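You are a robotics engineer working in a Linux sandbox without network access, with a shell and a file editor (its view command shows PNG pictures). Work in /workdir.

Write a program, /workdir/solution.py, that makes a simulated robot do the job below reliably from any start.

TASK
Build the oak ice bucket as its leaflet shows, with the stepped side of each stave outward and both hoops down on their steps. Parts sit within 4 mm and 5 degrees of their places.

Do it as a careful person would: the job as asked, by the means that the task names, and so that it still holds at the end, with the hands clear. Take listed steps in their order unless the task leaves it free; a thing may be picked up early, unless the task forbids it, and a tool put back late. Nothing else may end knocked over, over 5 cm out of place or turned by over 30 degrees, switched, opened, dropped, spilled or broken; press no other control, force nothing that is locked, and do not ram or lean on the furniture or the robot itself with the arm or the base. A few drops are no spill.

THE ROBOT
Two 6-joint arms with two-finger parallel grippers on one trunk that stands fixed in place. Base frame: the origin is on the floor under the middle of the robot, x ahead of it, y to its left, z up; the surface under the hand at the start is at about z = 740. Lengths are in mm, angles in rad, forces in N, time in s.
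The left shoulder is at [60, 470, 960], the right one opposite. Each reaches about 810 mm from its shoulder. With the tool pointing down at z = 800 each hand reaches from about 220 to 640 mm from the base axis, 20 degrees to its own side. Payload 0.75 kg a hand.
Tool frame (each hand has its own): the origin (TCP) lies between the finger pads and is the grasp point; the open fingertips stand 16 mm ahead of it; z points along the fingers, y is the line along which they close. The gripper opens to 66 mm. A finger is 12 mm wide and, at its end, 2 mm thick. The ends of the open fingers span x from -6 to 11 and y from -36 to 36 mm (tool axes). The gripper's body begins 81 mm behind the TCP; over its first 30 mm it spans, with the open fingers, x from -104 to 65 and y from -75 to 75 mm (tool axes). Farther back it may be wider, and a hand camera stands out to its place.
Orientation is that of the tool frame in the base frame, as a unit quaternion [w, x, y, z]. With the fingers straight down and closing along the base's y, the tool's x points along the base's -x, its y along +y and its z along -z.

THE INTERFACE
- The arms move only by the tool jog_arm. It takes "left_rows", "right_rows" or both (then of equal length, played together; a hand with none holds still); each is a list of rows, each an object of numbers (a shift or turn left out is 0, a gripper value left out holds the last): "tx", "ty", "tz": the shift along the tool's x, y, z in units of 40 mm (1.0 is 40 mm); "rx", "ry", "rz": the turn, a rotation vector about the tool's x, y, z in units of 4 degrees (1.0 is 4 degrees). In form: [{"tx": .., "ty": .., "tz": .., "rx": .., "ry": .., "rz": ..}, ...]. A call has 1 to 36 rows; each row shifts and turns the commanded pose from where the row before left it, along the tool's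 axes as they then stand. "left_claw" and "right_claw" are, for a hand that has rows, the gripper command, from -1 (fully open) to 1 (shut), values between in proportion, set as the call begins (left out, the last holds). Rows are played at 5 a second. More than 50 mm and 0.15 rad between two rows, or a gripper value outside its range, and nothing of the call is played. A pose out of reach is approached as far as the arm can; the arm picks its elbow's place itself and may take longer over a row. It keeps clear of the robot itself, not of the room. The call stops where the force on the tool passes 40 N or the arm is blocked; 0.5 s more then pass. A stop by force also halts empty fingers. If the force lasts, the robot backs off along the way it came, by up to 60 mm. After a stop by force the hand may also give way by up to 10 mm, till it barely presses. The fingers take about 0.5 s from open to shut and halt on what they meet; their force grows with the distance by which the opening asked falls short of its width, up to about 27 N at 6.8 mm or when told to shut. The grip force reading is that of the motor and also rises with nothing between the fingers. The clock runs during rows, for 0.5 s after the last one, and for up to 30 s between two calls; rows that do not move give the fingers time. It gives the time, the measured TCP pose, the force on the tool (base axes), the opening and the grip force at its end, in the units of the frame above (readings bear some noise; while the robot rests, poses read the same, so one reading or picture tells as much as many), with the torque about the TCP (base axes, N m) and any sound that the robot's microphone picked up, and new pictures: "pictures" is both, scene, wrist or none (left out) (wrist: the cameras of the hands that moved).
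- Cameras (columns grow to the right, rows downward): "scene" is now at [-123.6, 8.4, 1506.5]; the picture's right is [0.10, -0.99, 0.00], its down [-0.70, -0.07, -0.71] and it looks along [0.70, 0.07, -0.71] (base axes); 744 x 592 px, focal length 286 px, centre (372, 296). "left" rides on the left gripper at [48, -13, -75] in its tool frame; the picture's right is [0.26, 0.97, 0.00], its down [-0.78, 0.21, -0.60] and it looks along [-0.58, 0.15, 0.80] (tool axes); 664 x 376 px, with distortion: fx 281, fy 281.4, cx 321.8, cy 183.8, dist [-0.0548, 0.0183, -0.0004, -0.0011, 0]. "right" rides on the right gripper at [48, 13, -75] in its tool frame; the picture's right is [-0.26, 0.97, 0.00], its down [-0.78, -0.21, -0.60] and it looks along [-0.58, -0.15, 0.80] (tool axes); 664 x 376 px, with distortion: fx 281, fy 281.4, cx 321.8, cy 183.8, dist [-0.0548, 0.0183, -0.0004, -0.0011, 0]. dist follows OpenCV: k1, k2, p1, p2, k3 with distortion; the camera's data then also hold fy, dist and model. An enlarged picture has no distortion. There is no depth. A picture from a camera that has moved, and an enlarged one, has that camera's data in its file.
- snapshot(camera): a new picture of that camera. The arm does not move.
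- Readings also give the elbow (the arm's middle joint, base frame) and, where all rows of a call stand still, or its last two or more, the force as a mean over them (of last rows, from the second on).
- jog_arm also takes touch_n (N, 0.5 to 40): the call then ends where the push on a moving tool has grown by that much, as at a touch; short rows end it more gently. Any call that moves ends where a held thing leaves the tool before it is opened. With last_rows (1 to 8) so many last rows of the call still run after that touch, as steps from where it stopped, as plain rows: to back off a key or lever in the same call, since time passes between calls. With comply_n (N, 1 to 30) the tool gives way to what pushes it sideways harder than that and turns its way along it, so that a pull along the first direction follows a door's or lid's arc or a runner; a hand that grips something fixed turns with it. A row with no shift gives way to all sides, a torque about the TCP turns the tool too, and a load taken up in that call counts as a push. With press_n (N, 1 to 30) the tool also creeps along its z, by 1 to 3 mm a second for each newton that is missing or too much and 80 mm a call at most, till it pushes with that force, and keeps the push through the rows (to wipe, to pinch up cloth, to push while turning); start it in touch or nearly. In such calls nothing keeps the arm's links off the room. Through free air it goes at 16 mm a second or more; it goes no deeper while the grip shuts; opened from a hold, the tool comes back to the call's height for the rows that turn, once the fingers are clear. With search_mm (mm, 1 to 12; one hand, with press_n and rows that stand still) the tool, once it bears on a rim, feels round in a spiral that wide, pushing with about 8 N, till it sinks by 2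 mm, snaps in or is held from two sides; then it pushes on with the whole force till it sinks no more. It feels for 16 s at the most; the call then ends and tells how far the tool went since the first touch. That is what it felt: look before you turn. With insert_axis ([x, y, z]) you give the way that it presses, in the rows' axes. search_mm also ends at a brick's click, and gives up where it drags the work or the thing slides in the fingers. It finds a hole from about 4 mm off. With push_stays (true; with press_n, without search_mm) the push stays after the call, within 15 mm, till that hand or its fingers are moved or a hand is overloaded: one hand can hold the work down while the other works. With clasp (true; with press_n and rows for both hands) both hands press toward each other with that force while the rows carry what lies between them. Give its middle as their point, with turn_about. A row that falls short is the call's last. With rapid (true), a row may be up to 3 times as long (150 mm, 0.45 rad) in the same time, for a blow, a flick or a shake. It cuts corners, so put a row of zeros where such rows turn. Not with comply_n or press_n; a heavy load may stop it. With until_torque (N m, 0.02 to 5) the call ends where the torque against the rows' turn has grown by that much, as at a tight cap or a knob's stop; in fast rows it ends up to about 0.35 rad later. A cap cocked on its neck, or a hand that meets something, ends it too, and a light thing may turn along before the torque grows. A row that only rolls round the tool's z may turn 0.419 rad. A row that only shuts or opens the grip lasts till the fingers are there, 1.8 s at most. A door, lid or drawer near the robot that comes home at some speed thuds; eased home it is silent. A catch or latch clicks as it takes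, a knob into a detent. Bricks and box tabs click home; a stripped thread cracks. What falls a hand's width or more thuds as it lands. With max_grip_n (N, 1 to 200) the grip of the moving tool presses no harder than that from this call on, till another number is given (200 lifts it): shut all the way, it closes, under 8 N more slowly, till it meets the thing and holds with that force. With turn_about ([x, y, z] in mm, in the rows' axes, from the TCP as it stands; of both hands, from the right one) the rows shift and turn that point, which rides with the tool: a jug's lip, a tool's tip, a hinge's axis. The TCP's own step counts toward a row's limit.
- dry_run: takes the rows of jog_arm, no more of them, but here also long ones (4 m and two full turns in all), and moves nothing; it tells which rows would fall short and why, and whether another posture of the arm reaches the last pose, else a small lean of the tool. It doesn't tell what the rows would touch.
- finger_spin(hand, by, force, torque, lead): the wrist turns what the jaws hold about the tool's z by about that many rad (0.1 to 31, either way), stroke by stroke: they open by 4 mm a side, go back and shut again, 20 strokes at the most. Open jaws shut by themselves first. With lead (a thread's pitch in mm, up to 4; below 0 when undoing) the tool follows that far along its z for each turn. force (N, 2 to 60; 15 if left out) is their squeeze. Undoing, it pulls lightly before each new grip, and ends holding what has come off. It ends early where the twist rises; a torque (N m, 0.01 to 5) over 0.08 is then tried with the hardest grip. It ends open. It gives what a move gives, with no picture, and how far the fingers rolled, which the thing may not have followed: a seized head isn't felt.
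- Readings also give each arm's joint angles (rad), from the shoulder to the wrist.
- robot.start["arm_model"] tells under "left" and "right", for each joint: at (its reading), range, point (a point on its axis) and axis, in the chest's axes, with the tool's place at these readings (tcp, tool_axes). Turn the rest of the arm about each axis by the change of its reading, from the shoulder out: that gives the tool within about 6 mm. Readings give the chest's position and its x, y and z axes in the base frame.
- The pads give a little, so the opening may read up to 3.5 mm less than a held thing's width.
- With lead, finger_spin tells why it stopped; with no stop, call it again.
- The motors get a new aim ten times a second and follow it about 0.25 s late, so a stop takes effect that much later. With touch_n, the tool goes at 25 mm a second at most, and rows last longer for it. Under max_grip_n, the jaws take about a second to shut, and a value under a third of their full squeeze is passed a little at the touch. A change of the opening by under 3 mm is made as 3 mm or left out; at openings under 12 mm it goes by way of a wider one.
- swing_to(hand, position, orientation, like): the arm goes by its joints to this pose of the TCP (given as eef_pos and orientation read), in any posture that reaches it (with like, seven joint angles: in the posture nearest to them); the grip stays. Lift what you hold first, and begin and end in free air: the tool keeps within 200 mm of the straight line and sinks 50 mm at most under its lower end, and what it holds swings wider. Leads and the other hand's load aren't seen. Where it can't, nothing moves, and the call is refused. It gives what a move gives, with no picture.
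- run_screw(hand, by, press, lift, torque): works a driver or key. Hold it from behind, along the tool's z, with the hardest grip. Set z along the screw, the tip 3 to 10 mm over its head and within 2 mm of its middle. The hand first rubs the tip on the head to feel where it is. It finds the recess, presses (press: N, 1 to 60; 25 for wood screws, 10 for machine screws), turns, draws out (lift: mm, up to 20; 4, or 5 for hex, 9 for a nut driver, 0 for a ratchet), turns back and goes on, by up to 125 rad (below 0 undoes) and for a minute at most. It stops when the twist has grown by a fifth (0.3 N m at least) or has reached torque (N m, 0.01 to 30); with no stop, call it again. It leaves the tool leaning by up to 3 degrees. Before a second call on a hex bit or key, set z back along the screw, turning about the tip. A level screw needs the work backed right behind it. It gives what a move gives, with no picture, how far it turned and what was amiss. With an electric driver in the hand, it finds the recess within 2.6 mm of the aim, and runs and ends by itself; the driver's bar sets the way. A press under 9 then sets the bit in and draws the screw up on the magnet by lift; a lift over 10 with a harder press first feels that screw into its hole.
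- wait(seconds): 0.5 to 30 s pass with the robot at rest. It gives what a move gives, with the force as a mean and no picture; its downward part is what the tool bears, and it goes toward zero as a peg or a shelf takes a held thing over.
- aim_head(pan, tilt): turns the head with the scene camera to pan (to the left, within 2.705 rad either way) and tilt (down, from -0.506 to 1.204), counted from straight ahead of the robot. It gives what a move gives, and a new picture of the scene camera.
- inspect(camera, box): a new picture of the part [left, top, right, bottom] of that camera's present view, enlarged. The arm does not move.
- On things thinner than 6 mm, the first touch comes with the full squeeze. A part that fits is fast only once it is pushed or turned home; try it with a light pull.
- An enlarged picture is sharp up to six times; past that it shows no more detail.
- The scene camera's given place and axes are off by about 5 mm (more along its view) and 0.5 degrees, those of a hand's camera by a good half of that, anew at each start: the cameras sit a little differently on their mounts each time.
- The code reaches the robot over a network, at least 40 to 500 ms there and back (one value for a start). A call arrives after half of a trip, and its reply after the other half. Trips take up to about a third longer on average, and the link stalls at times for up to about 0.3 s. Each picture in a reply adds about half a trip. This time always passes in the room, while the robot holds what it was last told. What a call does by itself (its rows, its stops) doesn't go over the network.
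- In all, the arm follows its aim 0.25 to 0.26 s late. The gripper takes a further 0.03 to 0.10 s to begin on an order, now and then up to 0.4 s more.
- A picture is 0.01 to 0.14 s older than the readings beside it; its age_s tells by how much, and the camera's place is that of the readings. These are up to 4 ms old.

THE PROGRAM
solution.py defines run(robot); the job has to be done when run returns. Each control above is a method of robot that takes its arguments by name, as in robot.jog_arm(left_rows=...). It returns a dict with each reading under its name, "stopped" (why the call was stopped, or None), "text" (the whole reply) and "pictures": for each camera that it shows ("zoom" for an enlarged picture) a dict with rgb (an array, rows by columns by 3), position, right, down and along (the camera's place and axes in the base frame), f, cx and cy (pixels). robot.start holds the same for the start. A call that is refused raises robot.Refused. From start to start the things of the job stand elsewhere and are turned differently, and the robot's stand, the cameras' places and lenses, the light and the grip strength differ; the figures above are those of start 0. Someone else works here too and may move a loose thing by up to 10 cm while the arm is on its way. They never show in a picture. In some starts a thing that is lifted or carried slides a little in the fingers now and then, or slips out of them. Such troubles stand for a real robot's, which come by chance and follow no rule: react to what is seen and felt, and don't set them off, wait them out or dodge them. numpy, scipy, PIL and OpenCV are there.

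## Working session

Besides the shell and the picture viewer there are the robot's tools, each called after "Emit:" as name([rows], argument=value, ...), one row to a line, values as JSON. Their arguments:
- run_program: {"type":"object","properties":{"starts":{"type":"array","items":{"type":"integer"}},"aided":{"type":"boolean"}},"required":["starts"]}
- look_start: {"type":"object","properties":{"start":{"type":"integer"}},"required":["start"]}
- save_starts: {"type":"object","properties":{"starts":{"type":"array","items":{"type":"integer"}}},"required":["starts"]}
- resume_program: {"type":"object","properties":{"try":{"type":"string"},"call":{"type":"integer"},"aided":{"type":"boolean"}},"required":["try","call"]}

Start 0 reads:
t: 0.0
left_eef_pos: [377.7, 251.9, 984.7]
left_orientation: [-0.006, 0.002, 1.0, 0.004]
left_force: [-0.3, -0.3, -0.4]
left_torque: [0.0, -0.04, -0.01]
left_grip_width: 66.1
left_grasp_force: 0.1
left_joint angles: [0.602, 0.124, 0.0, 1.67, 0.0, 1.365, 0.599]
left_elbow: [139.1, 416.1, 1250.1]
right_eef_pos: [341.6, -85.0, 1034.4]
right_orientation: [-0.005, -0.003, 1.0, -0.008]
right_force: [-0.8, -1.3, -0.1]
right_torque: [0.01, -0.01, 0.01]
right_grip_width: 66.1
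right_grasp_force: 0.1
right_joint angles: [0.939, 0.443, 0.0, 1.033, 0.0, 1.686, 0.934]
right_elbow: [168.1, -323.0, 1206.2]
chest position: [-0.0, -0.2, 960.1]
chest axes: [[1.0, 0.0, 0.0], [0.0, 1.0, 0.0], [0.0, 0.0, 1.0]]
head pan, tilt: [0.099, 0.785]
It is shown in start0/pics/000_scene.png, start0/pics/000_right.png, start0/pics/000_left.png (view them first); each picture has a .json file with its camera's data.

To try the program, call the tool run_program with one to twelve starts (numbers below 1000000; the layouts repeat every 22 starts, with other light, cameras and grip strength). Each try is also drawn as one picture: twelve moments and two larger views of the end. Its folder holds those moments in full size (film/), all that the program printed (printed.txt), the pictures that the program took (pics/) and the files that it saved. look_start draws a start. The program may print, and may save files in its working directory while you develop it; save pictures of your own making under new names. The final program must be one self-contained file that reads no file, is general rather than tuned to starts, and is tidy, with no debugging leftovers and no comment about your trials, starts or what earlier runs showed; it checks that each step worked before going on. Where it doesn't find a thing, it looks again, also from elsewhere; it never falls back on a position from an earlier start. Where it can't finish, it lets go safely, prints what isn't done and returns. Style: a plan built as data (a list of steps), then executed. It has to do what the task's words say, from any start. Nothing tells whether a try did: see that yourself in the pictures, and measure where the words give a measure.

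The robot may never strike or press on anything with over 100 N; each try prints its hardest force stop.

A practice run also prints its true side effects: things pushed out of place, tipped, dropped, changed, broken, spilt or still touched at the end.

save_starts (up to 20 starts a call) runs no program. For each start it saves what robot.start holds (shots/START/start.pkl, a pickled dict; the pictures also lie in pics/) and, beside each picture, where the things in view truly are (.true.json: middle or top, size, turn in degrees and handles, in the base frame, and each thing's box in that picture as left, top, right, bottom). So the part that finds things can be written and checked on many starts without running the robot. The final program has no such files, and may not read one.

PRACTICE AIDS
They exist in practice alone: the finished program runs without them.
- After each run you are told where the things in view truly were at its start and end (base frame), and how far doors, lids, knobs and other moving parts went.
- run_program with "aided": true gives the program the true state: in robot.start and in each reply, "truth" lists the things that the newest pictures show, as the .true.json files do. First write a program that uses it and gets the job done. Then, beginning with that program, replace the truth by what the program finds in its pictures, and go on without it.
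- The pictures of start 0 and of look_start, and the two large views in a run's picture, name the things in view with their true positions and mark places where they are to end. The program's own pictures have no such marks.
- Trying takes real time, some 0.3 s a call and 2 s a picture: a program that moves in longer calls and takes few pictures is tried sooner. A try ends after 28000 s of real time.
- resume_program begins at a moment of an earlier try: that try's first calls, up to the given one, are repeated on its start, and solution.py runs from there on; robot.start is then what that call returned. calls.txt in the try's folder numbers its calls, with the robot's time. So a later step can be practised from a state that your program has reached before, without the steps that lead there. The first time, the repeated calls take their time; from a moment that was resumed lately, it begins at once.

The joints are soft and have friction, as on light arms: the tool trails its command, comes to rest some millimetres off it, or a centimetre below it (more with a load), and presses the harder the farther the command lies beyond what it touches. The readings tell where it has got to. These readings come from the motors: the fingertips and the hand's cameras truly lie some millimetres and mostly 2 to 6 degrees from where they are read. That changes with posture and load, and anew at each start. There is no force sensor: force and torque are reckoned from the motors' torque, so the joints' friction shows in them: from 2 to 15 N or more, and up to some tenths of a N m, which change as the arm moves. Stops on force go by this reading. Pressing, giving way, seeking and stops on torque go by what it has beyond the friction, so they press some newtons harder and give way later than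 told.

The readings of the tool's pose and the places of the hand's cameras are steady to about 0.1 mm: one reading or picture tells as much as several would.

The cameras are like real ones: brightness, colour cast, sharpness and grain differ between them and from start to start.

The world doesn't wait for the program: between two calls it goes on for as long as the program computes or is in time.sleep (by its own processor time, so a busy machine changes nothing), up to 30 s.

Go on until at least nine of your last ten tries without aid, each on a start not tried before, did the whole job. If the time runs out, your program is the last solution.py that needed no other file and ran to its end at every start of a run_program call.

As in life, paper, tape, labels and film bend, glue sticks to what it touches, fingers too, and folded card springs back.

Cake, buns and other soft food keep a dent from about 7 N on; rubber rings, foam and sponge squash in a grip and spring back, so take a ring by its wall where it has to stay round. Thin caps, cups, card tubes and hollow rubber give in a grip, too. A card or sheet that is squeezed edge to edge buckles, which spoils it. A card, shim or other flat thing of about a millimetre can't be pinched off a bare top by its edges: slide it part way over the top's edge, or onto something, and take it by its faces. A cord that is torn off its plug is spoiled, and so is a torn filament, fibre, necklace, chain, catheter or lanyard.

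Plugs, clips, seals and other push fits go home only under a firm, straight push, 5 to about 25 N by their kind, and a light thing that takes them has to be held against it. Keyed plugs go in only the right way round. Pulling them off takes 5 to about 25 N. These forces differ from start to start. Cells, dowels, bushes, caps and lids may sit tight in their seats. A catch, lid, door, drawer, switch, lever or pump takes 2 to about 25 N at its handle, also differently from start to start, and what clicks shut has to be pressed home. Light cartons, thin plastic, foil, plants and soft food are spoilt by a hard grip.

```bash
cd /workdir; ls -laR . | head -50; nproc; free -g; python3 -c "import numpy, scipy, cv2, PIL; print(numpy.__version__, scipy.__version__, cv2.__version__, PIL.__version__)"; for f in start0/pics/*.json; do echo $f; cat $f; echo; done
```

```text
.:
total 16
drwxr-xr-x  4 agent agent 4096 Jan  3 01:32 .
drwxr-xr-x 22 root  root  4096 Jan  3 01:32 ..
drwxr-xr-x  2 agent agent 4096 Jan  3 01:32 pics
drwxr-xr-x  3 agent agent 4096 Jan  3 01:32 start0

./pics:
total 8
drwxr-xr-x 2 agent agent 4096 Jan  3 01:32 .
drwxr-xr-x 4 agent agent 4096 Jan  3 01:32 ..

./start0:
total 12
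drwxr-xr-x 3 agent agent 4096 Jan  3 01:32 .
drwxr-xr-x 4 agent agent 4096 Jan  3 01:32 ..
drwxr-xr-x 2 agent agent 4096 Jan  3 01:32 pics

./start0/pics:
total 1296
drwxr-xr-x 2 agent agent   4096 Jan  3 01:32 .
drwxr-xr-x 3 agent agent   4096 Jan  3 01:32 ..
-rw-r--r-- 1 agent agent    276 Jan  1  1970 000_left.json
-rw-r--r-- 1 agent agent 343816 Jan  1  1970 000_left.png
-rw-r--r-- 1 agent agent    277 Jan  1  1970 000_right.json
-rw-r--r-- 1 agent agent 385249 Jan  1  1970 000_right.png
-rw-r--r-- 1 agent agent    193 Jan  1  1970 000_scene.json
-rw-r--r-- 1 agent agent 570145 Jan  1  1970 000_scene.png
2
               total        used        free      shared  buff/cache   available
Mem:               3           0           3           0           0           3
Swap:              0           0           0
2.3.5 1.16.1 4.12.0 12.3.0
start0/pics/000_left.json
{"position": [328.3, 238.6, 1059.1], "right": [-0.2528, 0.9674, 0.0113], "down": [0.7834, 0.1978, 0.5892], "along": [0.5679, 0.1578, -0.8079], "f": 281.0, "cx": 321.8, "cy": 183.8, "fy": 281.4, "dist": [-0.0548, 0.0183, -0.0004, -0.0011, 0], "model": "radial", "age_s": 0.023}
start0/pics/000_right.json
{"position": [293.9, -71.4, 1109.8], "right": [0.2514, 0.9678, -0.0181], "down": [0.7826, -0.1922, 0.5919], "along": [0.5694, -0.163, -0.8058], "f": 281.0, "cx": 321.8, "cy": 183.8, "fy": 281.4, "dist": [-0.0548, 0.0183, -0.0004, -0.0011, 0], "model": "radial", "age_s": 0.031}
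start0/pics/000_scene.json
{"position": [-123.6, 8.4, 1506.5], "right": [0.0999, -0.995, 0.0], "down": [-0.7034, -0.0706, -0.7073], "along": [0.7037, 0.0706, -0.707], "f": 286.0, "cx": 372.0, "cy": 296.0, "age_s": 0.043}
```

View /workdir/start0/pics/000_scene.png

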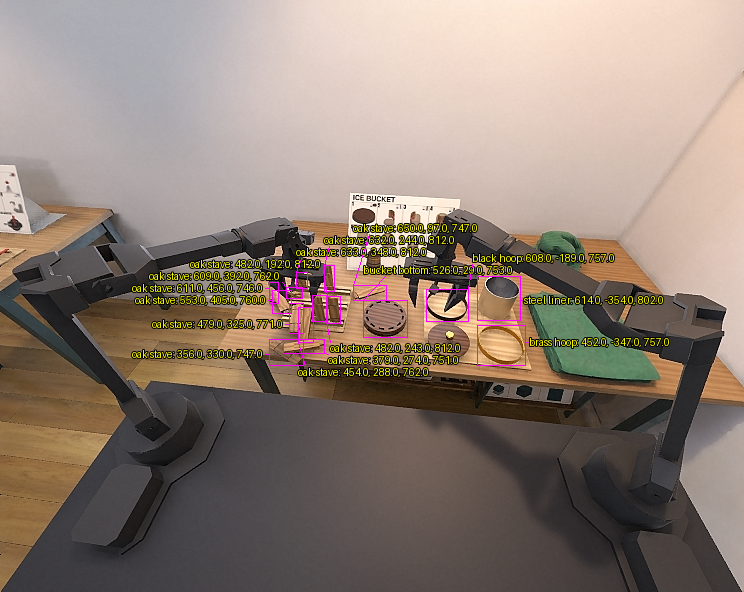

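View /workdir/start0/pics/000_right.png

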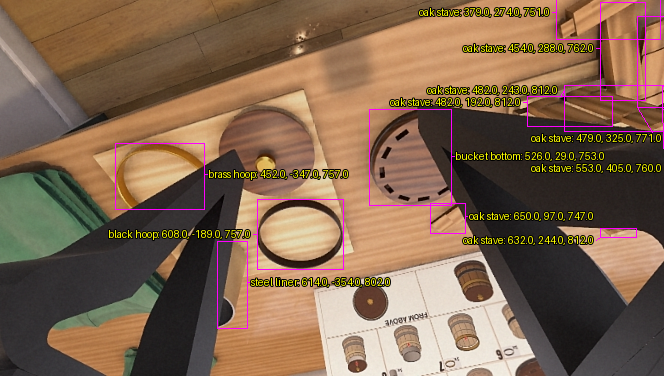

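View /workdir/start0/pics/000_left.png

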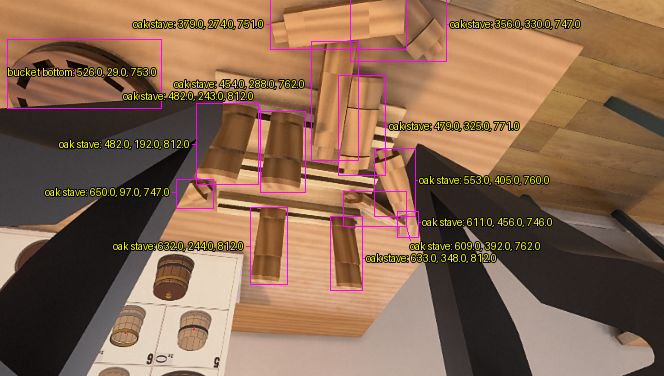

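Emit:
save_starts(starts=[0,1,2,3,4,5,6,7,8,9,10,11,12,13,14,15,16,17,18,19])

```text
shots/0: start.pkl, pics/000_scene.true.json, pics/000_right.true.json, pics/000_left.true.json
shots/1: start.pkl, pics/000_scene.true.json, pics/000_right.true.json, pics/000_left.true.json
shots/2: start.pkl, pics/000_scene.true.json, pics/000_right.true.json, pics/000_left.true.json
shots/3: start.pkl, pics/000_scene.true.json, pics/000_right.true.json, pics/000_left.true.json
shots/4: start.pkl, pics/000_scene.true.json, pics/000_right.true.json, pics/000_left.true.json
shots/5: start.pkl, pics/000_scene.true.json, pics/000_right.true.json, pics/000_left.true.json
shots/6: start.pkl, pics/000_scene.true.json, pics/000_right.true.json, pics/000_left.true.json
shots/7: start.pkl, pics/000_scene.true.json, pics/000_right.true.json, pics/000_left.true.json
shots/8: start.pkl, pics/000_scene.true.json, pics/000_right.true.json, pics/000_left.true.json
shots/9: start.pkl, pics/000_scene.true.json, pics/000_right.true.json, pics/000_left.true.json
shots/10: start.pkl, pics/000_scene.true.json, pics/000_right.true.json, pics/000_left.true.json
shots/11: start.pkl, pics/000_scene.true.json, pics/000_right.true.json, pics/000_left.true.json
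shots/12: start.pkl, pics/000_scene.true.json, pics/000_right.true.json, pics/000_left.true.json
shots/13: start.pkl, pics/000_scene.true.json, pics/000_right.true.json, pics/000_left.true.json
shots/14: start.pkl, pics/000_scene.true.json, pics/000_right.true.json, pics/000_left.true.json
shots/15: start.pkl, pics/000_scene.true.json, pics/000_right.true.json, pics/000_left.true.json
shots/16: start.pkl, pics/000_scene.true.json, pics/000_right.true.json, pics/000_left.true.json
shots/17: start.pkl, pics/000_scene.true.json, pics/000_right.true.json, pics/000_left.true.json
shots/18: start.pkl, pics/000_scene.true.json, pics/000_right.true.json, pics/000_left.true.json
shots/19: start.pkl, pics/000_scene.true.json, pics/000_right.true.json, pics/000_left.true.json
```

Emit:
look_start(start=1)

```text
t: 0.0
left_eef_pos: [365.1, 355.4, 1046.6]
left_orientation: [-0.007, 0.0, 1.0, 0.002]
left_force: [0.1, 0.2, 0.3]
left_torque: [0.0, 0.02, 0.0]
left_grip_width: 66.0
left_grasp_force: 0.1
left_joint angles: [0.358, -0.099, 0.0, 1.731, 0.002, 1.525, 0.358]
left_elbow: [86.9, 460.1, 1263.8]
right_eef_pos: [350.6, -26.5, 955.1]
right_orientation: [-0.005, -0.003, 1.0, -0.008]
right_force: [0.3, 0.3, -0.8]
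right_torque: [0.01, 0.0, 0.02]
right_grip_width: 66.0
right_grasp_force: 0.0
right_joint angles: [0.991, 0.675, 0.0, 0.902, 0.002, 1.583, 0.984]
right_elbow: [187.9, -274.1, 1156.9]
chest position: [0.2, 0.1, 960.0]
chest axes: [[1.0, 0.0, 0.0], [0.0, 1.0, 0.0], [0.0, 0.0, 1.0]]
head pan, tilt: [0.133, 0.923]
pictures: runs/002_start1/pics/000_scene.png, runs/002_start1/pics/000_right.png, runs/002_start1/pics/000_left.png
```

```bash
cd /workdir; cat shots/0/pics/000_scene.true.json; echo; ls shots/0/pics; python3 -c "
import pickle
s=pickle.load(open('shots/0/start.pkl','rb'))
for k,v in s.items():
    if k!='pictures': print(k, ':', v)
for k,v in s['pictures'].items(): print(k, {a:(b if a!='rgb' else b.shape) for a,b in v.items()})
"
```

```text
{"time_s": 0.0, "things": [{"name": "bucket bottom", "centre": [526.0, 29.0, 753.0], "size": [152.0, 152.0, 26.0], "yaw": -96.0, "tilt": 0, "foot_top_z": [740.0, 766.0], "box": [363, 300, 407, 337]}, {"name": "oak stave", "centre": [479.0, 325.0, 771.0], "size": [36.0, 15.0, 124.0], "yaw": 98.0, "tilt": 90, "foot_top_z": [764.0, 779.0], "box": [289, 303, 303, 333]}, {"name": "oak stave", "centre": [553.0, 405.0, 760.0], "size": [36.0, 15.0, 124.0], "yaw": -53.0, "tilt": 85, "foot_top_z": [747.0, 773.0], "box": [272, 290, 291, 313]}, {"name": "oak stave", "centre": [482.0, 243.0, 812.0], "size": [36.0, 15.0, 124.0], "yaw": -90.0, "tilt": 0, "foot_top_z": [750.0, 874.0], "box": [312, 295, 326, 321]}, {"name": "oak stave", "centre": [482.0, 192.0, 812.0], "size": [36.0, 15.0, 124.0], "yaw": -90.0, "tilt": 0, "foot_top_z": [750.0, 874.0], "box": [327, 296, 340, 323]}, {"name": "oak stave", "centre": [611.0, 456.0, 746.0], "size": [36.0, 15.0, 124.0], "yaw": 112.0, "tilt": 93, "foot_top_z": [734.0, 758.0], "box": [269, 282, 278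, 303]}, {"name": "oak stave", "centre": [609.0, 392.0, 762.0], "size": [36.0, 15.0, 124.0], "yaw": -36.0, "tilt": 96, "foot_top_z": [738.0, 785.0], "box": [286, 287, 302, 298]}, {"name": "oak stave", "centre": [356.0, 330.0, 747.0], "size": [36.0, 15.0, 124.0], "yaw": 152.0, "tilt": 90, "foot_top_z": [740.0, 755.0], "box": [269, 339, 303, 365]}, {"name": "oak stave", "centre": [379.0, 274.0, 751.0], "size": [36.0, 15.0, 124.0], "yaw": -160.0, "tilt": 86, "foot_top_z": [739.0, 763.0], "box": [283, 339, 324, 353]}, {"name": "oak stave", "centre": [633.0, 348.0, 812.0], "size": [36.0, 15.0, 124.0], "yaw": -90.0, "tilt": 0, "foot_top_z": [750.0, 874.0], "box": [296, 272, 307, 288]}, {"name": "oak stave", "centre": [454.0, 288.0, 762.0], "size": [36.0, 15.0, 124.0], "yaw": -86.0, "tilt": 111, "foot_top_z": [732.0, 793.0], "box": [298, 307, 313, 342]}, {"name": "oak stave", "centre": [632.0, 244.0, 812.0], "size": [36.0, 15.0, 124.0], "yaw": -90.0, "tilt": 0, "foot_top_z": [750.0, 874.0], "box": [324, 265, 334, 291]}, {"name": "oak stave", "centre": [650.0, 97.0, 747.0], "size": [36.0, 15.0, 124.0], "yaw": -149.0, "tilt": 90, "foot_top_z": [740.0, 755.0], "box": [353, 285, 386, 300]}, {"name": "black hoop", "centre": [608.0, -189.0, 757.0], "size": [145.0, 145.0, 18.0], "yaw": -91.0, "tilt": 0, "foot_top_z": [748.0, 766.0], "box": [426, 289, 468, 321]}, {"name": "brass hoop", "centre": [452.0, -347.0, 757.0], "size": [139.0, 139.0, 18.0], "yaw": -91.0, "tilt": 0, "foot_top_z": [748.0, 766.0], "box": [477, 325, 525, 365]}, {"name": "steel liner", "centre": [614.0, -354.0, 802.0], "size": [110.0, 110.0, 108.0], "yaw": -91.0, "tilt": 0, "foot_top_z": [748.0, 856.0], "box": [477, 276, 520, 320]}]}
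000_left.json
000_left.png
000_left.true.json
000_right.json
000_right.png
000_right.true.json
000_scene.json
000_scene.png
000_scene.true.json
stopped : None
text : t: 0.0
left_eef_pos: [377.7, 251.9, 984.7]
left_orientation: [-0.006, 0.002, 1.0, 0.004]
left_force: [-0.3, -0.3, -0.4]
left_torque: [0.0, -0.04, -0.01]
left_grip_width: 66.1
left_grasp_force: 0.1
left_joint angles: [0.602, 0.124, 0.0, 1.67, 0.0, 1.365, 0.599]
left_elbow: [139.1, 416.1, 1250.1]
right_eef_pos: [341.6, -85.0, 1034.4]
right_orientation: [-0.005, -0.003, 1.0, -0.008]
right_force: [-0.8, -1.3, -0.1]
right_torque: [0.01, -0.01, 0.01]
right_grip_width: 66.1
right_grasp_force: 0.1
right_joint angles: [0.939, 0.443, 0.0, 1.033, 0.0, 1.686, 0.934]
right_elbow: [168.1, -323.0, 1206.2]
chest position: [-0.0, -0.2, 960.1]
chest axes: [[1.0, 0.0, 0.0], [0.0, 1.0, 0.0], [0.0, 0.0, 1.0]]
head pan, tilt: [0.099, 0.785]
t : 0.0
left_eef_pos : [377.7, 251.9, 984.7]
left_orientation : [-0.006, 0.002, 1.0, 0.004]
left_force : [-0.3, -0.3, -0.4]
left_torque : [0.0, -0.04, -0.01]
left_grip_width : 66.1
left_grasp_force : 0.1
left_joint angles : [0.602, 0.124, 0.0, 1.67, 0.0, 1.365, 0.599]
left_elbow : [139.1, 416.1, 1250.1]
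right_eef_pos : [341.6, -85.0, 1034.4]
right_orientation : [-0.005, -0.003, 1.0, -0.008]
right_force : [-0.8, -1.3, -0.1]
right_torque : [0.01, -0.01, 0.01]
right_grip_width : 66.1
right_grasp_force : 0.1
right_joint angles : [0.939, 0.443, 0.0, 1.033, 0.0, 1.686, 0.934]
right_elbow : [168.1, -323.0, 1206.2]
chest position : [-0.0, -0.2, 960.1]
chest axes : [[1.0, 0.0, 0.0], [0.0, 1.0, 0.0], [0.0, 0.0, 1.0]]
head pan, tilt : [0.099, 0.785]
arm_model : {'left': {'at': [0.60179, 0.12305, 0.0, 1.66958, 0.00017, 1.36555, 0.5983], 'range': [[-3.05433, 3.05433], [-1.81514, 1.22173], [0.0, 0.0], [0.03491, 3.10669], [-3.05433, 3.05433], [-1.8326, 2.19911], [-3.05433, 3.05433]], 'point': [[60.0, 470.0, -48.0], [60.0, 470.0, 0.0], [60.0, 470.0, 0.0], [139.1, 415.7, 290.4], [299.9, 305.2, 246.4], [380.3, 250.0, 224.4], [378.9, 251.0, 119.7]], 'axis': [[0.0, 0.0, -1.0], [0.5661, 0.8243, 0.0], [0.0, 0.0, 0.0], [0.5661, 0.8243, 0.0], [-0.8041, 0.5522, 0.22], [0.5661, 0.8243, -0.0001], [0.0138, -0.0093, 0.9999]], 'slides': [False, False, False, False, False, False, False], 'tcp': [377.6, 251.9, 24.7], 'tool_axes': [[-0.9999, 0.0026, 0.013], [0.0027, 1.0, 0.0093], [-0.013, 0.0093, -0.9999]]}, 'right': {'at': [0.93934, 0.44244, 0.0, 1.03323, 0.00035, 1.68512, 0.9334], 'range': [[-3.05433, 3.05433], [-1.81514, 1.22173], [0.0, 0.0], [0.03491, 3.10669], [-3.05433, 3.05433], [-1.8326, 2.19911], [-3.05433, 3.05433]], 'point': [[60.0, -470.0, -48.1], [60.0, -470.0, 0.0], [60.0, -470.0, 0.0], [167.6, -322.9, 245.6], [285.1, -162.2, 264.6], [343.9, -81.8, 274.1], [342.7, -83.4, 169.3]], 'axis': [[0.0, 0.0, 1.0], [-0.8072, 0.5903, 0.0], [0.0, 0.0, 0.0], [-0.8072, 0.5903, 0.0], [0.5877, 0.8035, 0.0949], [-0.8072, 0.5903, 0.0003], [-0.0117, -0.0155, -0.9998]], 'slides': [False, False, False, False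, False, False, False], 'tcp': [341.6, -84.9, 74.4], 'tool_axes': [[-0.9999, -0.0051, 0.011], [-0.0052, 0.9999, -0.0154], [-0.0109, -0.0154, -0.9998]]}}
scene {'position': array([-123.6,    8.4, 1506.5]), 'right': array([ 0.0999, -0.995 ,  0.    ]), 'down': array([-0.7034, -0.0706, -0.7073]), 'along': array([ 0.7037,  0.0706, -0.707 ]), 'f': 286.0, 'cx': 372.0, 'cy': 296.0, 'age_s': 0.043, 'rgb': (592, 744, 3)}
right {'position': array([ 293.9,  -71.4, 1109.8]), 'right': array([ 0.2514,  0.9678, -0.0181]), 'down': array([ 0.7826, -0.1922,  0.5919]), 'along': array([ 0.5694, -0.163 , -0.8058]), 'f': 281.0, 'cx': 321.8, 'cy': 183.8, 'fy': 281.4, 'dist': array([-0.0548,  0.0183, -0.0004, -0.0011,  0.    ]), 'model': 'radial', 'age_s': 0.031, 'rgb': (376, 664, 3)}
left {'position': array([ 328.3,  238.6, 1059.1]), 'right': array([-0.2528,  0.9674,  0.0113]), 'down': array([0.7834, 0.1978, 0.5892]), 'along': array([ 0.5679,  0.1578, -0.8079]), 'f': 281.0, 'cx': 321.8, 'cy': 183.8, 'fy': 281.4, 'dist': array([-0.0548,  0.0183, -0.0004, -0.0011,  0.    ]), 'model': 'radial', 'age_s': 0.023, 'rgb': (376, 664, 3)}
```

View /workdir/runs/002_start1/pics/000_scene.png

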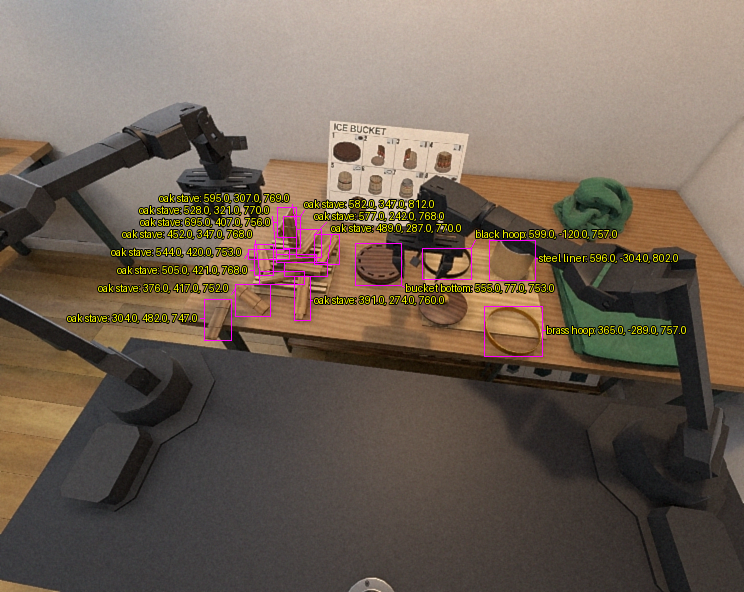

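```bash
cd /workdir; python3 -c "
import json,glob
for s in range(20):
    T={}
    for c in ['scene','left','right']:
        for t in json.load(open(f'shots/{s}/pics/000_{c}.true.json'))['things']:
            T[(t['name'],tuple(t['centre']))]=t
    print('---',s)
    for k,t in sorted(T.items()):
        print('  ',t['name'],t['centre'],t['size'],t['yaw'],t['tilt'],t['foot_top_z'], [k for k in t if k not in ('name','centre','size','yaw','tilt','foot_top_z','box')])
" | head -200
```

```text
--- 0
   black hoop [608.0, -189.0, 757.0] [145.0, 145.0, 18.0] -91.0 0 [748.0, 766.0] []
   brass hoop [452.0, -347.0, 757.0] [139.0, 139.0, 18.0] -91.0 0 [748.0, 766.0] []
   bucket bottom [526.0, 29.0, 753.0] [152.0, 152.0, 26.0] -96.0 0 [740.0, 766.0] []
   oak stave [356.0, 330.0, 747.0] [36.0, 15.0, 124.0] 152.0 90 [740.0, 755.0] []
   oak stave [379.0, 274.0, 751.0] [36.0, 15.0, 124.0] -160.0 86 [739.0, 763.0] []
   oak stave [454.0, 288.0, 762.0] [36.0, 15.0, 124.0] -86.0 111 [732.0, 793.0] []
   oak stave [479.0, 325.0, 771.0] [36.0, 15.0, 124.0] 98.0 90 [764.0, 779.0] []
   oak stave [482.0, 192.0, 812.0] [36.0, 15.0, 124.0] -90.0 0 [750.0, 874.0] []
   oak stave [482.0, 243.0, 812.0] [36.0, 15.0, 124.0] -90.0 0 [750.0, 874.0] []
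   oak stave [553.0, 405.0, 760.0] [36.0, 15.0, 124.0] -53.0 85 [747.0, 773.0] []
   oak stave [609.0, 392.0, 762.0] [36.0, 15.0, 124.0] -36.0 96 [738.0, 785.0] []
   oak stave [611.0, 456.0, 746.0] [36.0, 15.0, 124.0] 112.0 93 [734.0, 758.0] []
   oak stave [632.0, 244.0, 812.0] [36.0, 15.0, 124.0] -90.0 0 [750.0, 874.0] []
   oak stave [633.0, 348.0, 812.0] [36.0, 15.0, 124.0] -90.0 0 [750.0, 874.0] []
   oak stave [650.0, 97.0, 747.0] [36.0, 15.0, 124.0] -149.0 90 [740.0, 755.0] []
   steel liner [614.0, -354.0, 802.0] [110.0, 110.0, 108.0] -91.0 0 [748.0, 856.0] []
--- 1
   black hoop [599.0, -120.0, 757.0] [145.0, 145.0, 18.0] -173.0 0 [748.0, 766.0] []
   brass hoop [365.0, -289.0, 757.0] [139.0, 139.0, 18.0] 81.0 0 [748.0, 766.0] []
   bucket bottom [555.0, 77.0, 753.0] [152.0, 152.0, 26.0] -80.0 0 [740.0, 766.0] []
   oak stave [304.0, 482.0, 747.0] [36.0, 15.0, 124.0] 93.0 90 [740.0, 755.0] []
   oak stave [376.0, 417.0, 752.0] [36.0, 15.0, 124.0] 147.0 90 [739.0, 764.0] []
   oak stave [391.0, 274.0, 760.0] [36.0, 15.0, 124.0] 96.0 74 [736.0, 785.0] []
   oak stave [452.0, 347.0, 768.0] [36.0, 15.0, 124.0] -143.0 77 [743.0, 793.0] []
   oak stave [489.0, 287.0, 770.0] [36.0, 15.0, 124.0] 176.0 93 [758.0, 782.0] []
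   oak stave [505.0, 421.0, 768.0] [36.0, 15.0, 124.0] 120.0 90 [760.0, 777.0] []
   oak stave [528.0, 321.0, 770.0] [36.0, 15.0, 124.0] 25.0 79 [744.0, 797.0] []
   oak stave [544.0, 420.0, 753.0] [36.0, 15.0, 124.0] -178.0 94 [740.0, 766.0] []
   oak stave [577.0, 242.0, 768.0] [36.0, 15.0, 124.0] -102.0 90 [760.0, 777.0] []
   oak stave [582.0, 347.0, 812.0] [36.0, 15.0, 124.0] -89.0 0 [750.0, 874.0] []
   oak stave [595.0, 307.0, 769.0] [36.0, 15.0, 124.0] 78.0 93 [756.0, 781.0] []
   oak stave [695.0, 407.0, 756.0] [36.0, 15.0, 124.0] -97.0 90 [737.0, 776.0] []
   steel liner [596.0, -304.0, 802.0] [110.0, 110.0, 108.0] -90.0 0 [748.0, 856.0] []
--- 2
   black hoop [537.0, -90.0, 757.0] [145.0, 145.0, 18.0] -90.0 0 [748.0, 766.0] []
   brass hoop [327.0, -257.0, 757.0] [139.0, 139.0, 18.0] -172.0 0 [748.0, 766.0] []
   bucket bottom [439.0, 112.0, 753.0] [152.0, 152.0, 26.0] 51.0 0 [740.0, 766.0] []
   oak stave [307.0, 225.0, 756.0] [36.0, 15.0, 124.0] 139.0 90 [737.0, 776.0] []
   oak stave [332.0, 341.0, 748.0] [36.0, 15.0, 124.0] 178.0 93 [733.0, 763.0] []
   oak stave [333.0, 484.0, 746.0] [36.0, 15.0, 124.0] 165.0 93 [734.0, 758.0] []
   oak stave [345.0, 400.0, 765.0] [36.0, 15.0, 124.0] 88.0 105 [741.0, 789.0] []
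   oak stave [451.0, 376.0, 771.0] [36.0, 15.0, 124.0] -62.0 90 [764.0, 779.0] []
   oak stave [460.0, 431.0, 775.0] [36.0, 15.0, 124.0] -110.0 78 [754.0, 796.0] []
   oak stave [469.0, 304.0, 773.0] [36.0, 15.0, 124.0] 95.0 79 [753.0, 793.0] []
   oak stave [533.0, 345.0, 812.0] [36.0, 15.0, 124.0] -89.0 0 [750.0, 874.0] []
   oak stave [533.0, 396.0, 812.0] [36.0, 15.0, 124.0] -90.0 0 [750.0, 874.0] []
   oak stave [555.0, 303.0, 771.0] [36.0, 15.0, 124.0] -101.0 90 [764.0, 779.0] []
   oak stave [555.0, 502.0, 756.0] [36.0, 15.0, 124.0] -81.0 90 [737.0, 776.0] []
   oak stave [635.0, 252.0, 767.0] [36.0, 15.0, 124.0] 87.0 66 [734.0, 799.0] []
   steel liner [545.0, -255.0, 802.0] [110.0, 110.0, 108.0] -90.0 0 [748.0, 856.0] []
--- 3
   black hoop [548.0, -243.0, 757.0] [145.0, 145.0, 18.0] -92.0 0 [748.0, 766.0] []
   brass hoop [390.0, -398.0, 757.0] [139.0, 139.0, 18.0] -92.0 0 [748.0, 766.0] []
   bucket bottom [520.0, -19.0, 753.0] [152.0, 152.0, 26.0] -8.0 0 [740.0, 766.0] []
   oak stave [277.0, 199.0, 746.0] [36.0, 15.0, 124.0] -108.0 93 [734.0, 758.0] []
   oak stave [336.0, 327.0, 750.0] [36.0, 15.0, 124.0] 142.0 93 [733.0, 766.0] []
   oak stave [343.0, 217.0, 757.0] [36.0, 15.0, 124.0] 30.0 82 [736.0, 778.0] []
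   oak stave [402.0, 45.0, 746.0] [36.0, 15.0, 124.0] 24.0 93 [734.0, 758.0] []
   oak stave [420.0, 311.0, 760.0] [36.0, 15.0, 124.0] 7.0 85 [747.0, 772.0] []
   oak stave [448.0, 155.0, 771.0] [36.0, 15.0, 124.0] 89.0 90 [764.0, 779.0] []
   oak stave [458.0, 298.0, 812.0] [36.0, 15.0, 124.0] -91.0 0 [750.0, 874.0] []
   oak stave [460.0, 373.0, 747.0] [36.0, 15.0, 124.0] -59.0 90 [740.0, 755.0] []
   oak stave [464.0, 181.0, 779.0] [36.0, 15.0, 124.0] -88.0 90 [762.0, 796.0] []
   oak stave [502.0, 309.0, 752.0] [36.0, 15.0, 124.0] -3.0 90 [744.0, 761.0] []
   oak stave [526.0, 114.0, 769.0] [36.0, 15.0, 124.0] 170.0 64 [732.0, 805.0] []
   oak stave [532.0, 194.0, 779.0] [36.0, 15.0, 124.0] -112.0 90 [762.0, 796.0] []
   steel liner [551.0, -408.0, 802.0] [110.0, 110.0, 108.0] -92.0 0 [748.0, 856.0] []
--- 4
   black hoop [523.0, -276.0, 757.0] [145.0, 145.0, 18.0] -86.0 0 [748.0, 766.0] []
   brass hoop [363.0, -448.0, 757.0] [139.0, 139.0, 18.0] 13.0 0 [748.0, 766.0] []
   bucket bottom [483.0, -72.0, 753.0] [152.0, 152.0, 26.0] -77.0 0 [740.0, 766.0] []
   oak stave [343.0, 356.0, 746.0] [36.0, 15.0, 124.0] -156.0 93 [734.0, 758.0] []
   oak stave [364.0, 176.0, 797.0] [36.0, 15.0, 124.0] 92.0 24 [736.0, 858.0] []
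   oak stave [383.0, 248.0, 812.0] [36.0, 15.0, 124.0] -90.0 0 [750.0, 874.0] []
   oak stave [385.0, 196.0, 812.0] [36.0, 15.0, 124.0] -90.0 3 [750.0, 875.0] []
   oak stave [458.0, 32.0, 752.0] [36.0, 15.0, 124.0] -69.0 87 [739.0, 764.0] []
   oak stave [458.0, 144.0, 812.0] [36.0, 15.0, 124.0] -90.0 0 [750.0, 874.0] []
   oak stave [461.0, 253.0, 771.0] [36.0, 15.0, 124.0] -90.0 90 [764.0, 779.0] []
   oak stave [533.0, 248.0, 812.0] [36.0, 15.0, 124.0] -90.0 0 [750.0, 874.0] []
   oak stave [537.0, 331.0, 747.0] [36.0, 15.0, 124.0] -71.0 90 [740.0, 755.0] []
   oak stave [562.0, 53.0, 757.0] [36.0, 15.0, 124.0] -51.0 79 [736.0, 778.0] []
   oak stave [571.0, 202.0, 765.0] [36.0, 15.0, 124.0] -84.0 106 [740.0, 791.0] []
   oak stave [581.0, 10.0, 747.0] [36.0, 15.0, 124.0] -133.0 90 [740.0, 755.0] []
   steel liner [541.0, -440.0, 802.0] [110.0, 110.0, 108.0] -86.0 0 [748.0, 856.0] []
--- 5
   black hoop [581.0, -155.0, 757.0] [145.0, 145.0, 18.0] -90.0 0 [748.0, 766.0] []
   brass hoop [426.0, -314.0, 757.0] [139.0, 139.0, 18.0] -90.0 0 [748.0, 766.0] []
   bucket bottom [564.0, 45.0, 753.0] [152.0, 152.0, 26.0] -111.0 0 [740.0, 766.0] []
   oak stave [322.0, 214.0, 746.0] [36.0, 15.0, 124.0] -80.0 93 [734.0, 758.0] []
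   oak stave [358.0, 344.0, 756.0] [36.0, 15.0, 124.0] 23.0 90 [737.0, 776.0] []
   oak stave [412.0, 329.0, 765.0] [36.0, 15.0, 124.0] -179.0 90 [745.0, 784.0] []
   oak stave [416.0, 432.0, 746.0] [36.0, 15.0, 124.0] -134.0 93 [734.0, 758.0] []
   oak stave [426.0, 187.0, 771.0] [36.0, 15.0, 124.0] 89.0 90 [764.0, 779.0] []
   oak stave [433.0, 348.0, 812.0] [36.0, 15.0, 124.0] -92.0 0 [750.0, 874.0] []
   oak stave [465.0, 278.0, 774.0] [36.0, 15.0, 124.0] 3.0 74 [743.0, 805.0] []
   oak stave [514.0, 328.0, 772.0] [36.0, 15.0, 124.0] -78.0 90 [764.0, 779.0] []
   oak stave [526.0, 261.0, 768.0] [36.0, 15.0, 124.0] -142.0 78 [743.0, 794.0] []
   oak stave [599.0, 385.0, 757.0] [36.0, 15.0, 124.0] 84.0 92 [735.0, 778.0] []
   oak stave [647.0, 428.0, 747.0] [36.0, 15.0, 124.0] -77.0 90 [740.0, 755.0] []
   oak stave [665.0, 296.0, 746.0] [36.0, 15.0, 124.0] 34.0 93 [734.0, 758.0] []
   steel liner [588.0, -320.0, 802.0] [110.0, 110.0, 108.0] -90.0 0 [748.0, 856.0] []
--- 6
   black hoop [587.0, -190.0, 757.0] [145.0, 145.0, 18.0] -90.0 0 [748.0, 766.0] []
   brass hoop [433.0, -350.0, 757.0] [139.0, 139.0, 18.0] -90.0 0 [748.0, 766.0] []
   bucket bottom [552.0, 23.0, 753.0] [152.0, 152.0, 26.0] 114.0 0 [740.0, 766.0] []
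   oak stave [310.0, 245.0, 746.0] [36.0, 15.0, 124.0] -70.0 93 [734.0, 758.0] []
   oak stave [334.0, 428.0, 746.0] [36.0, 15.0, 124.0] -126.0 93 [734.0, 758.0] []
   oak stave [355.0, 210.0, 753.0] [36.0, 15.0, 124.0] -140.0 86 [737.0, 769.0] []
   oak stave [401.0, 285.0, 761.0] [36.0, 15.0, 124.0] 51.0 74 [734.0, 788.0] []
   oak stave [467.0, 449.0, 746.0] [36.0, 15.0, 124.0] 178.0 93 [734.0, 758.0] []
   oak stave [500.0, 294.0, 768.0] [36.0, 15.0, 124.0] 137.0 90 [760.0, 777.0] []
   oak stave [500.0, 400.0, 758.0] [36.0, 15.0, 124.0] 149.0 103 [731.0, 785.0] []
   oak stave [508.0, 244.0, 812.0] [36.0, 15.0, 124.0] -90.0 0 [750.0, 874.0] []
   oak stave [561.0, 360.0, 804.0] [36.0, 15.0, 124.0] 76.0 25 [745.0, 864.0] []
   oak stave [585.0, 348.0, 812.0] [36.0, 15.0, 124.0] -90.0 3 [750.0, 875.0] []
   oak stave [623.0, 243.0, 761.0] [36.0, 15.0, 124.0] 121.0 110 [733.0, 789.0] []
   oak stave [652.0, 101.0, 746.0] [36.0, 15.0, 124.0] 18.0 93 [734.0, 758.0] []
   steel liner [595.0, -355.0, 802.0] [110.0, 110.0, 108.0] -90.0 0 [748.0, 856.0] []
--- 7
   black hoop [589.0, -189.0, 757.0] [145.0, 145.0, 18.0] -93.0 0 [748.0, 766.0] []
   brass hoop [426.0, -341.0, 757.0] [139.0, 139.0, 18.0] -93.0 0 [748.0, 766.0] []
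   bucket bottom [520.0, 15.0, 753.0] [152.0, 152.0, 26.0] -87.0 0 [740.0, 766.0] []
   oak stave [322.0, 290.0, 746.0] [36.0, 15.0, 124.0] -91.0 93 [734.0, 758.0] []
   oak stave [402.0, 374.0, 762.0] [36.0, 15.0, 124.0] 80.0 71 [735.0, 789.0] []
   oak stave [433.0, 296.0, 812.0] [36.0, 15.0, 124.0] -90.0 0 [750.0, 874.0] []
   oak stave [443.0, 134.0, 747.0] [36.0, 15.0, 124.0] -100.0 90 [740.0, 755.0] []
   oak stave [458.0, 351.0, 764.0] [36.0, 15.0, 124.0] 174.0 90 [745.0, 784.0] []
   oak stave [507.0, 349.0, 812.0] [36.0, 15.0, 124.0] -90.0 0 [750.0, 874.0] []
   oak stave [520.0, 295.0, 771.0] [36.0, 15.0, 124.0] -126.0 90 [764.0, 779.0] []
   oak stave [542.0, 444.0, 747.0] [36.0, 15.0, 124.0] 26.0 90 [740.0, 755.0] []
   oak stave [556.0, 150.0, 751.0] [36.0, 15.0, 124.0] 10.0 99 [732.0, 769.0] []
   oak stave [583.0, 296.0, 812.0] [36.0, 15.0, 124.0] -90.0 0 [750.0, 874.0] []
   oak stave [611.0, 267.0, 768.0] [36.0, 15.0, 124.0] -63.0 107 [739.0, 796.0] []
   oak stave [674.0, 153.0, 751.0] [36.0, 15.0, 124.0] -103.0 93 [740.0, 762.0] []
   steel liner [578.0, -370.0, 802.0] [110.0, 110.0, 108.0] -4.0 0 [748.0, 856.0] []
--- 8
   black hoop [551.0, -209.0, 757.0] [145.0, 145.0, 18.0] -2.0 0 [748.0, 766.0] []
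   brass hoop [386.0, -395.0, 757.0] [139.0, 139.0, 18.0] -90.0 0 [748.0, 766.0] []
   bucket bottom [414.0, -19.0, 753.0] [152.0, 152.0, 26.0] -94.0 0 [740.0, 766.0] []
   oak stave [274.0, 184.0, 746.0] [36.0, 15.0, 124.0] -76.0 93 [734.0, 758.0] []
   oak stave [281.0, 260.0, 746.0] [36.0, 15.0, 124.0] -57.0 93 [734.0, 758.0] []
   oak stave [383.0, 194.0, 812.0] [36.0, 15.0, 124.0] -90.0 0 [750.0, 874.0] []
   oak stave [422.0, 82.0, 747.0] [36.0, 15.0, 124.0] 90.0 90 [740.0, 755.0] []
   oak stave [426.0, 274.0, 766.0] [36.0, 15.0, 124.0] 158.0 91 [746.0, 785.0] []
   oak stave [462.0, 186.0, 771.0] [36.0, 15.0, 124.0] -102.0 90 [764.0, 779.0] []
   oak stave [464.0, 143.0, 768.0] [36.0, 15.0, 124.0] 85.0 90 [760.0, 777.0] []
   oak stave [522.0, 400.0, 747.0] [36.0, 15.0, 124.0] 1.0 90 [740.0, 755.0] []
   oak stave [533.0, 194.0, 812.0] [36.0, 15.0, 124.0] -90.0 0 [750.0, 874.0] []
   oak stave [548.0, 58.0, 747.0] [36.0, 15.0, 124.0] 105.0 90 [740.0, 755.0] []
   oak stave [570.0, 231.0, 774.0] [36.0, 15.0, 124.0] -136.0 108 [737.0, 812.0] []
   oak stave [570.0, 322.0, 765.0] [36.0, 15.0, 124.0] -54.0 104 [739.0, 791.0] []
   steel liner [548.0, -400.0, 802.0] [110.0, 110.0, 108.0] -90.0 0 [748.0, 856.0] []
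--- 9
   black hoop [520.0, -184.0, 757.0] [145.0, 145.0, 18.0] -88.0 0 [748.0, 766.0] []
   brass hoop [371.0, -349.0, 757.0] [139.0, 139.0, 18.0] -88.0 0 [748.0, 766.0] []
   bucket bottom [408.0, 8.0, 753.0] [152.0, 152.0, 26.0] 99.0 0 [740.0, 766.0] []
   oak stave [295.0, 272.0, 751.0] [36.0, 15.0, 124.0] 78.0 93 [739.0, 762.0] []
   oak stave [339.0, 157.0, 749.0] [36.0, 15.0, 124.0] 13.0 93 [733.0, 764.0] []
   oak stave [378.0, 271.0, 769.0] [36.0, 15.0, 124.0] 56.0 85 [755.0, 783.0] []
   oak stave [421.0, 365.0, 753.0] [36.0, 15.0, 124.0] -178.0 94 [741.0, 766.0] []
   oak stave [454.0, 263.0, 781.0] [36.0, 15.0, 124.0] -104.0 62 [746.0, 817.0] []
   oak stave [467.0, 187.0, 771.0] [36.0, 15.0, 124.0] -90.0 90 [764.0, 779.0] []
   oak stave [481.0, 457.0, 747.0] [36.0, 15.0, 124.0] -20.0 90 [740.0, 755.0] []
   oak stave [517.0, 232.0, 808.0] [36.0, 15.0, 124.0] 83.0 18 [745.0, 870.0] []
   oak stave [535.0, 244.0, 812.0] [36.0, 15.0, 124.0] -90.0 3 [750.0, 875.0] []
   oak stave [573.0, 364.0, 765.0] [36.0, 15.0, 124.0] -74.0 105 [740.0, 790.0] []
   oak stave [580.0, 164.0, 750.0] [36.0, 15.0, 124.0] -28.0 93 [733.0, 767.0] []
   oak stave [621.0, 287.0, 751.0] [36.0, 15.0, 124.0] -99.0 93 [740.0, 762.0] []
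   steel liner [533.0, -348.0, 802.0] [110.0, 110.0, 108.0] -88.0 0 [748.0, 856.0] []
--- 10
   black hoop [629.0, -183.0, 757.0] [145.0, 145.0, 18.0] -91.0 0 [748.0, 766.0] []
   brass hoop [471.0, -339.0, 757.0] [139.0, 139.0, 18.0] -91.0 0 [748.0, 766.0] []
   bucket bottom [551.0, 31.0, 753.0] [152.0, 152.0, 26.0] -80.0 0 [740.0, 766.0] []
   oak stave [433.0, 208.0, 748.0] [36.0, 15.0, 124.0] 178.0 91 [737.0, 760.0] []
   oak stave [465.0, 427.0, 752.0] [36.0, 15.0, 124.0] -31.0 91 [739.0, 764.0] []
   oak stave [479.0, 295.0, 812.0] [36.0, 15.0, 124.0] -88.0 0 [750.0, 874.0] []
   oak stave [484.0, 191.0, 812.0] [36.0, 15.0, 124.0] -87.0 0 [750.0, 874.0] []
   oak stave [519.0, 181.0, 766.0] [36.0, 15.0, 124.0] -162.0 67 [733.0, 800.0] []
   oak stave [552.0, 487.0, 747.0] [36.0, 15.0, 124.0] 25.0 90 [740.0, 755.0] []
   oak stave [556.0, 291.0, 771.0] [36.0, 15.0, 124.0] 91.0 90 [764.0, 779.0] []
   oak stave [557.0, 246.0, 768.0] [36.0, 15.0, 124.0] 101.0 90 [760.0, 777.0] []
   oak stave [580.0, 208.0, 780.0] [36.0, 15.0, 124.0] -84.0 76 [758.0, 802.0] []
   oak stave [647.0, 426.0, 747.0] [36.0, 15.0, 124.0] -110.0 90 [740.0, 755.0] []
   oak stave [650.0, 201.0, 768.0] [36.0, 15.0, 124.0] 86.0 90 [760.0, 777.0] []
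   oak stave [691.0, 114.0, 746.0] [36.0, 15.0, 124.0] 37.0 93 [734.0, 758.0] []
   steel liner [633.0, -349.0, 802.0] [110.0, 110.0, 108.0] -91.0 0 [748.0, 856.0] []
--- 11
   black hoop [502.0, -120.0, 757.0] [145.0, 145.0, 18.0] -90.0 0 [748.0, 766.0] []
   brass hoop [347.0, -279.0, 757.0] [139.0, 139.0, 18.0] -90.0 0 [748.0, 766.0] []
   bucket bottom [414.0, 78.0, 753.0] [152.0, 152.0, 26.0] 90.0 0 [740.0, 766.0] []
   oak stave [283.0, 288.0, 747.0] [36.0, 15.0, 124.0] 21.0 90 [740.0, 755.0] []
   oak stave [329.0, 364.0, 746.0] [36.0, 15.0, 124.0] -176.0 93 [734.0, 758.0] []
   oak stave [368.0, 459.0, 754.0] [36.0, 15.0, 124.0] 82.0 90 [738.0, 769.0] []
   oak stave [369.0, 525.0, 747.0] [36.0, 15.0, 124.0] 11.0 90 [740.0, 755.0] []
   oak stave [383.0, 221.0, 768.0] [36.0, 15.0, 124.0] -146.0 90 [760.0, 777.0] []
   oak stave [460.0, 346.0, 812.0] [36.0, 15.0, 124.0] -89.0 0 [750.0, 874.0] []
   oak stave [472.0, 434.0, 802.0] [36.0, 15.0, 124.0] 8.0 0 [740.0, 864.0] []
   oak stave [473.0, 265.0, 771.0] [36.0, 15.0, 124.0] -110.0 90 [764.0, 779.0] []
   oak stave [499.0, 246.0, 754.0] [36.0, 15.0, 124.0] -2.0 93 [742.0, 766.0] []Traceback (most recent call last):
  File "<string>", line 10, in <module>
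    print('  ',t['name'],t['centre'],t['size'],t['yaw'],t['tilt'],t['foot_top_z'], [k for k in t if k not in ('name','centre','size','yaw','tilt','foot_top_z','box')])
    ~~~~~^^^^^^^^^^^^^^^^^^^^^^^^^^^^^^^^^^^^^^^^^^^^^^^^^^^^^^^^^^^^^^^^^^^^^^^^^^^^^^^^^^^^^^^^^^^^^^^^^^^^^^^^^^^^^^^^^^^^^^^^^^^^^^^^^^^^^^^^^^^^^^^^^^^^^^^^^^^^^^
BrokenPipeError: [Errno 32] Broken pipe
```

```bash
cd /workdir; python3 -c "
import pickle,cv2,numpy as np
ims=[]
for s in range(20):
    d=pickle.load(open(f'shots/{s}/start.pkl','rb'))
    im=d['pictures']['scene']['rgb'][130:400,160:600]
    im=np.ascontiguousarray(im[:,:,::-1]);cv2.putText(im,str(s),(5,20),0,0.7,(0,0,255),2)
    ims.append(im)
cv2.imwrite('pics/all.png',np.vstack([np.hstack(ims[i*4:i*4+4]) for i in range(5)]))
"
```

```text
(no output)
```

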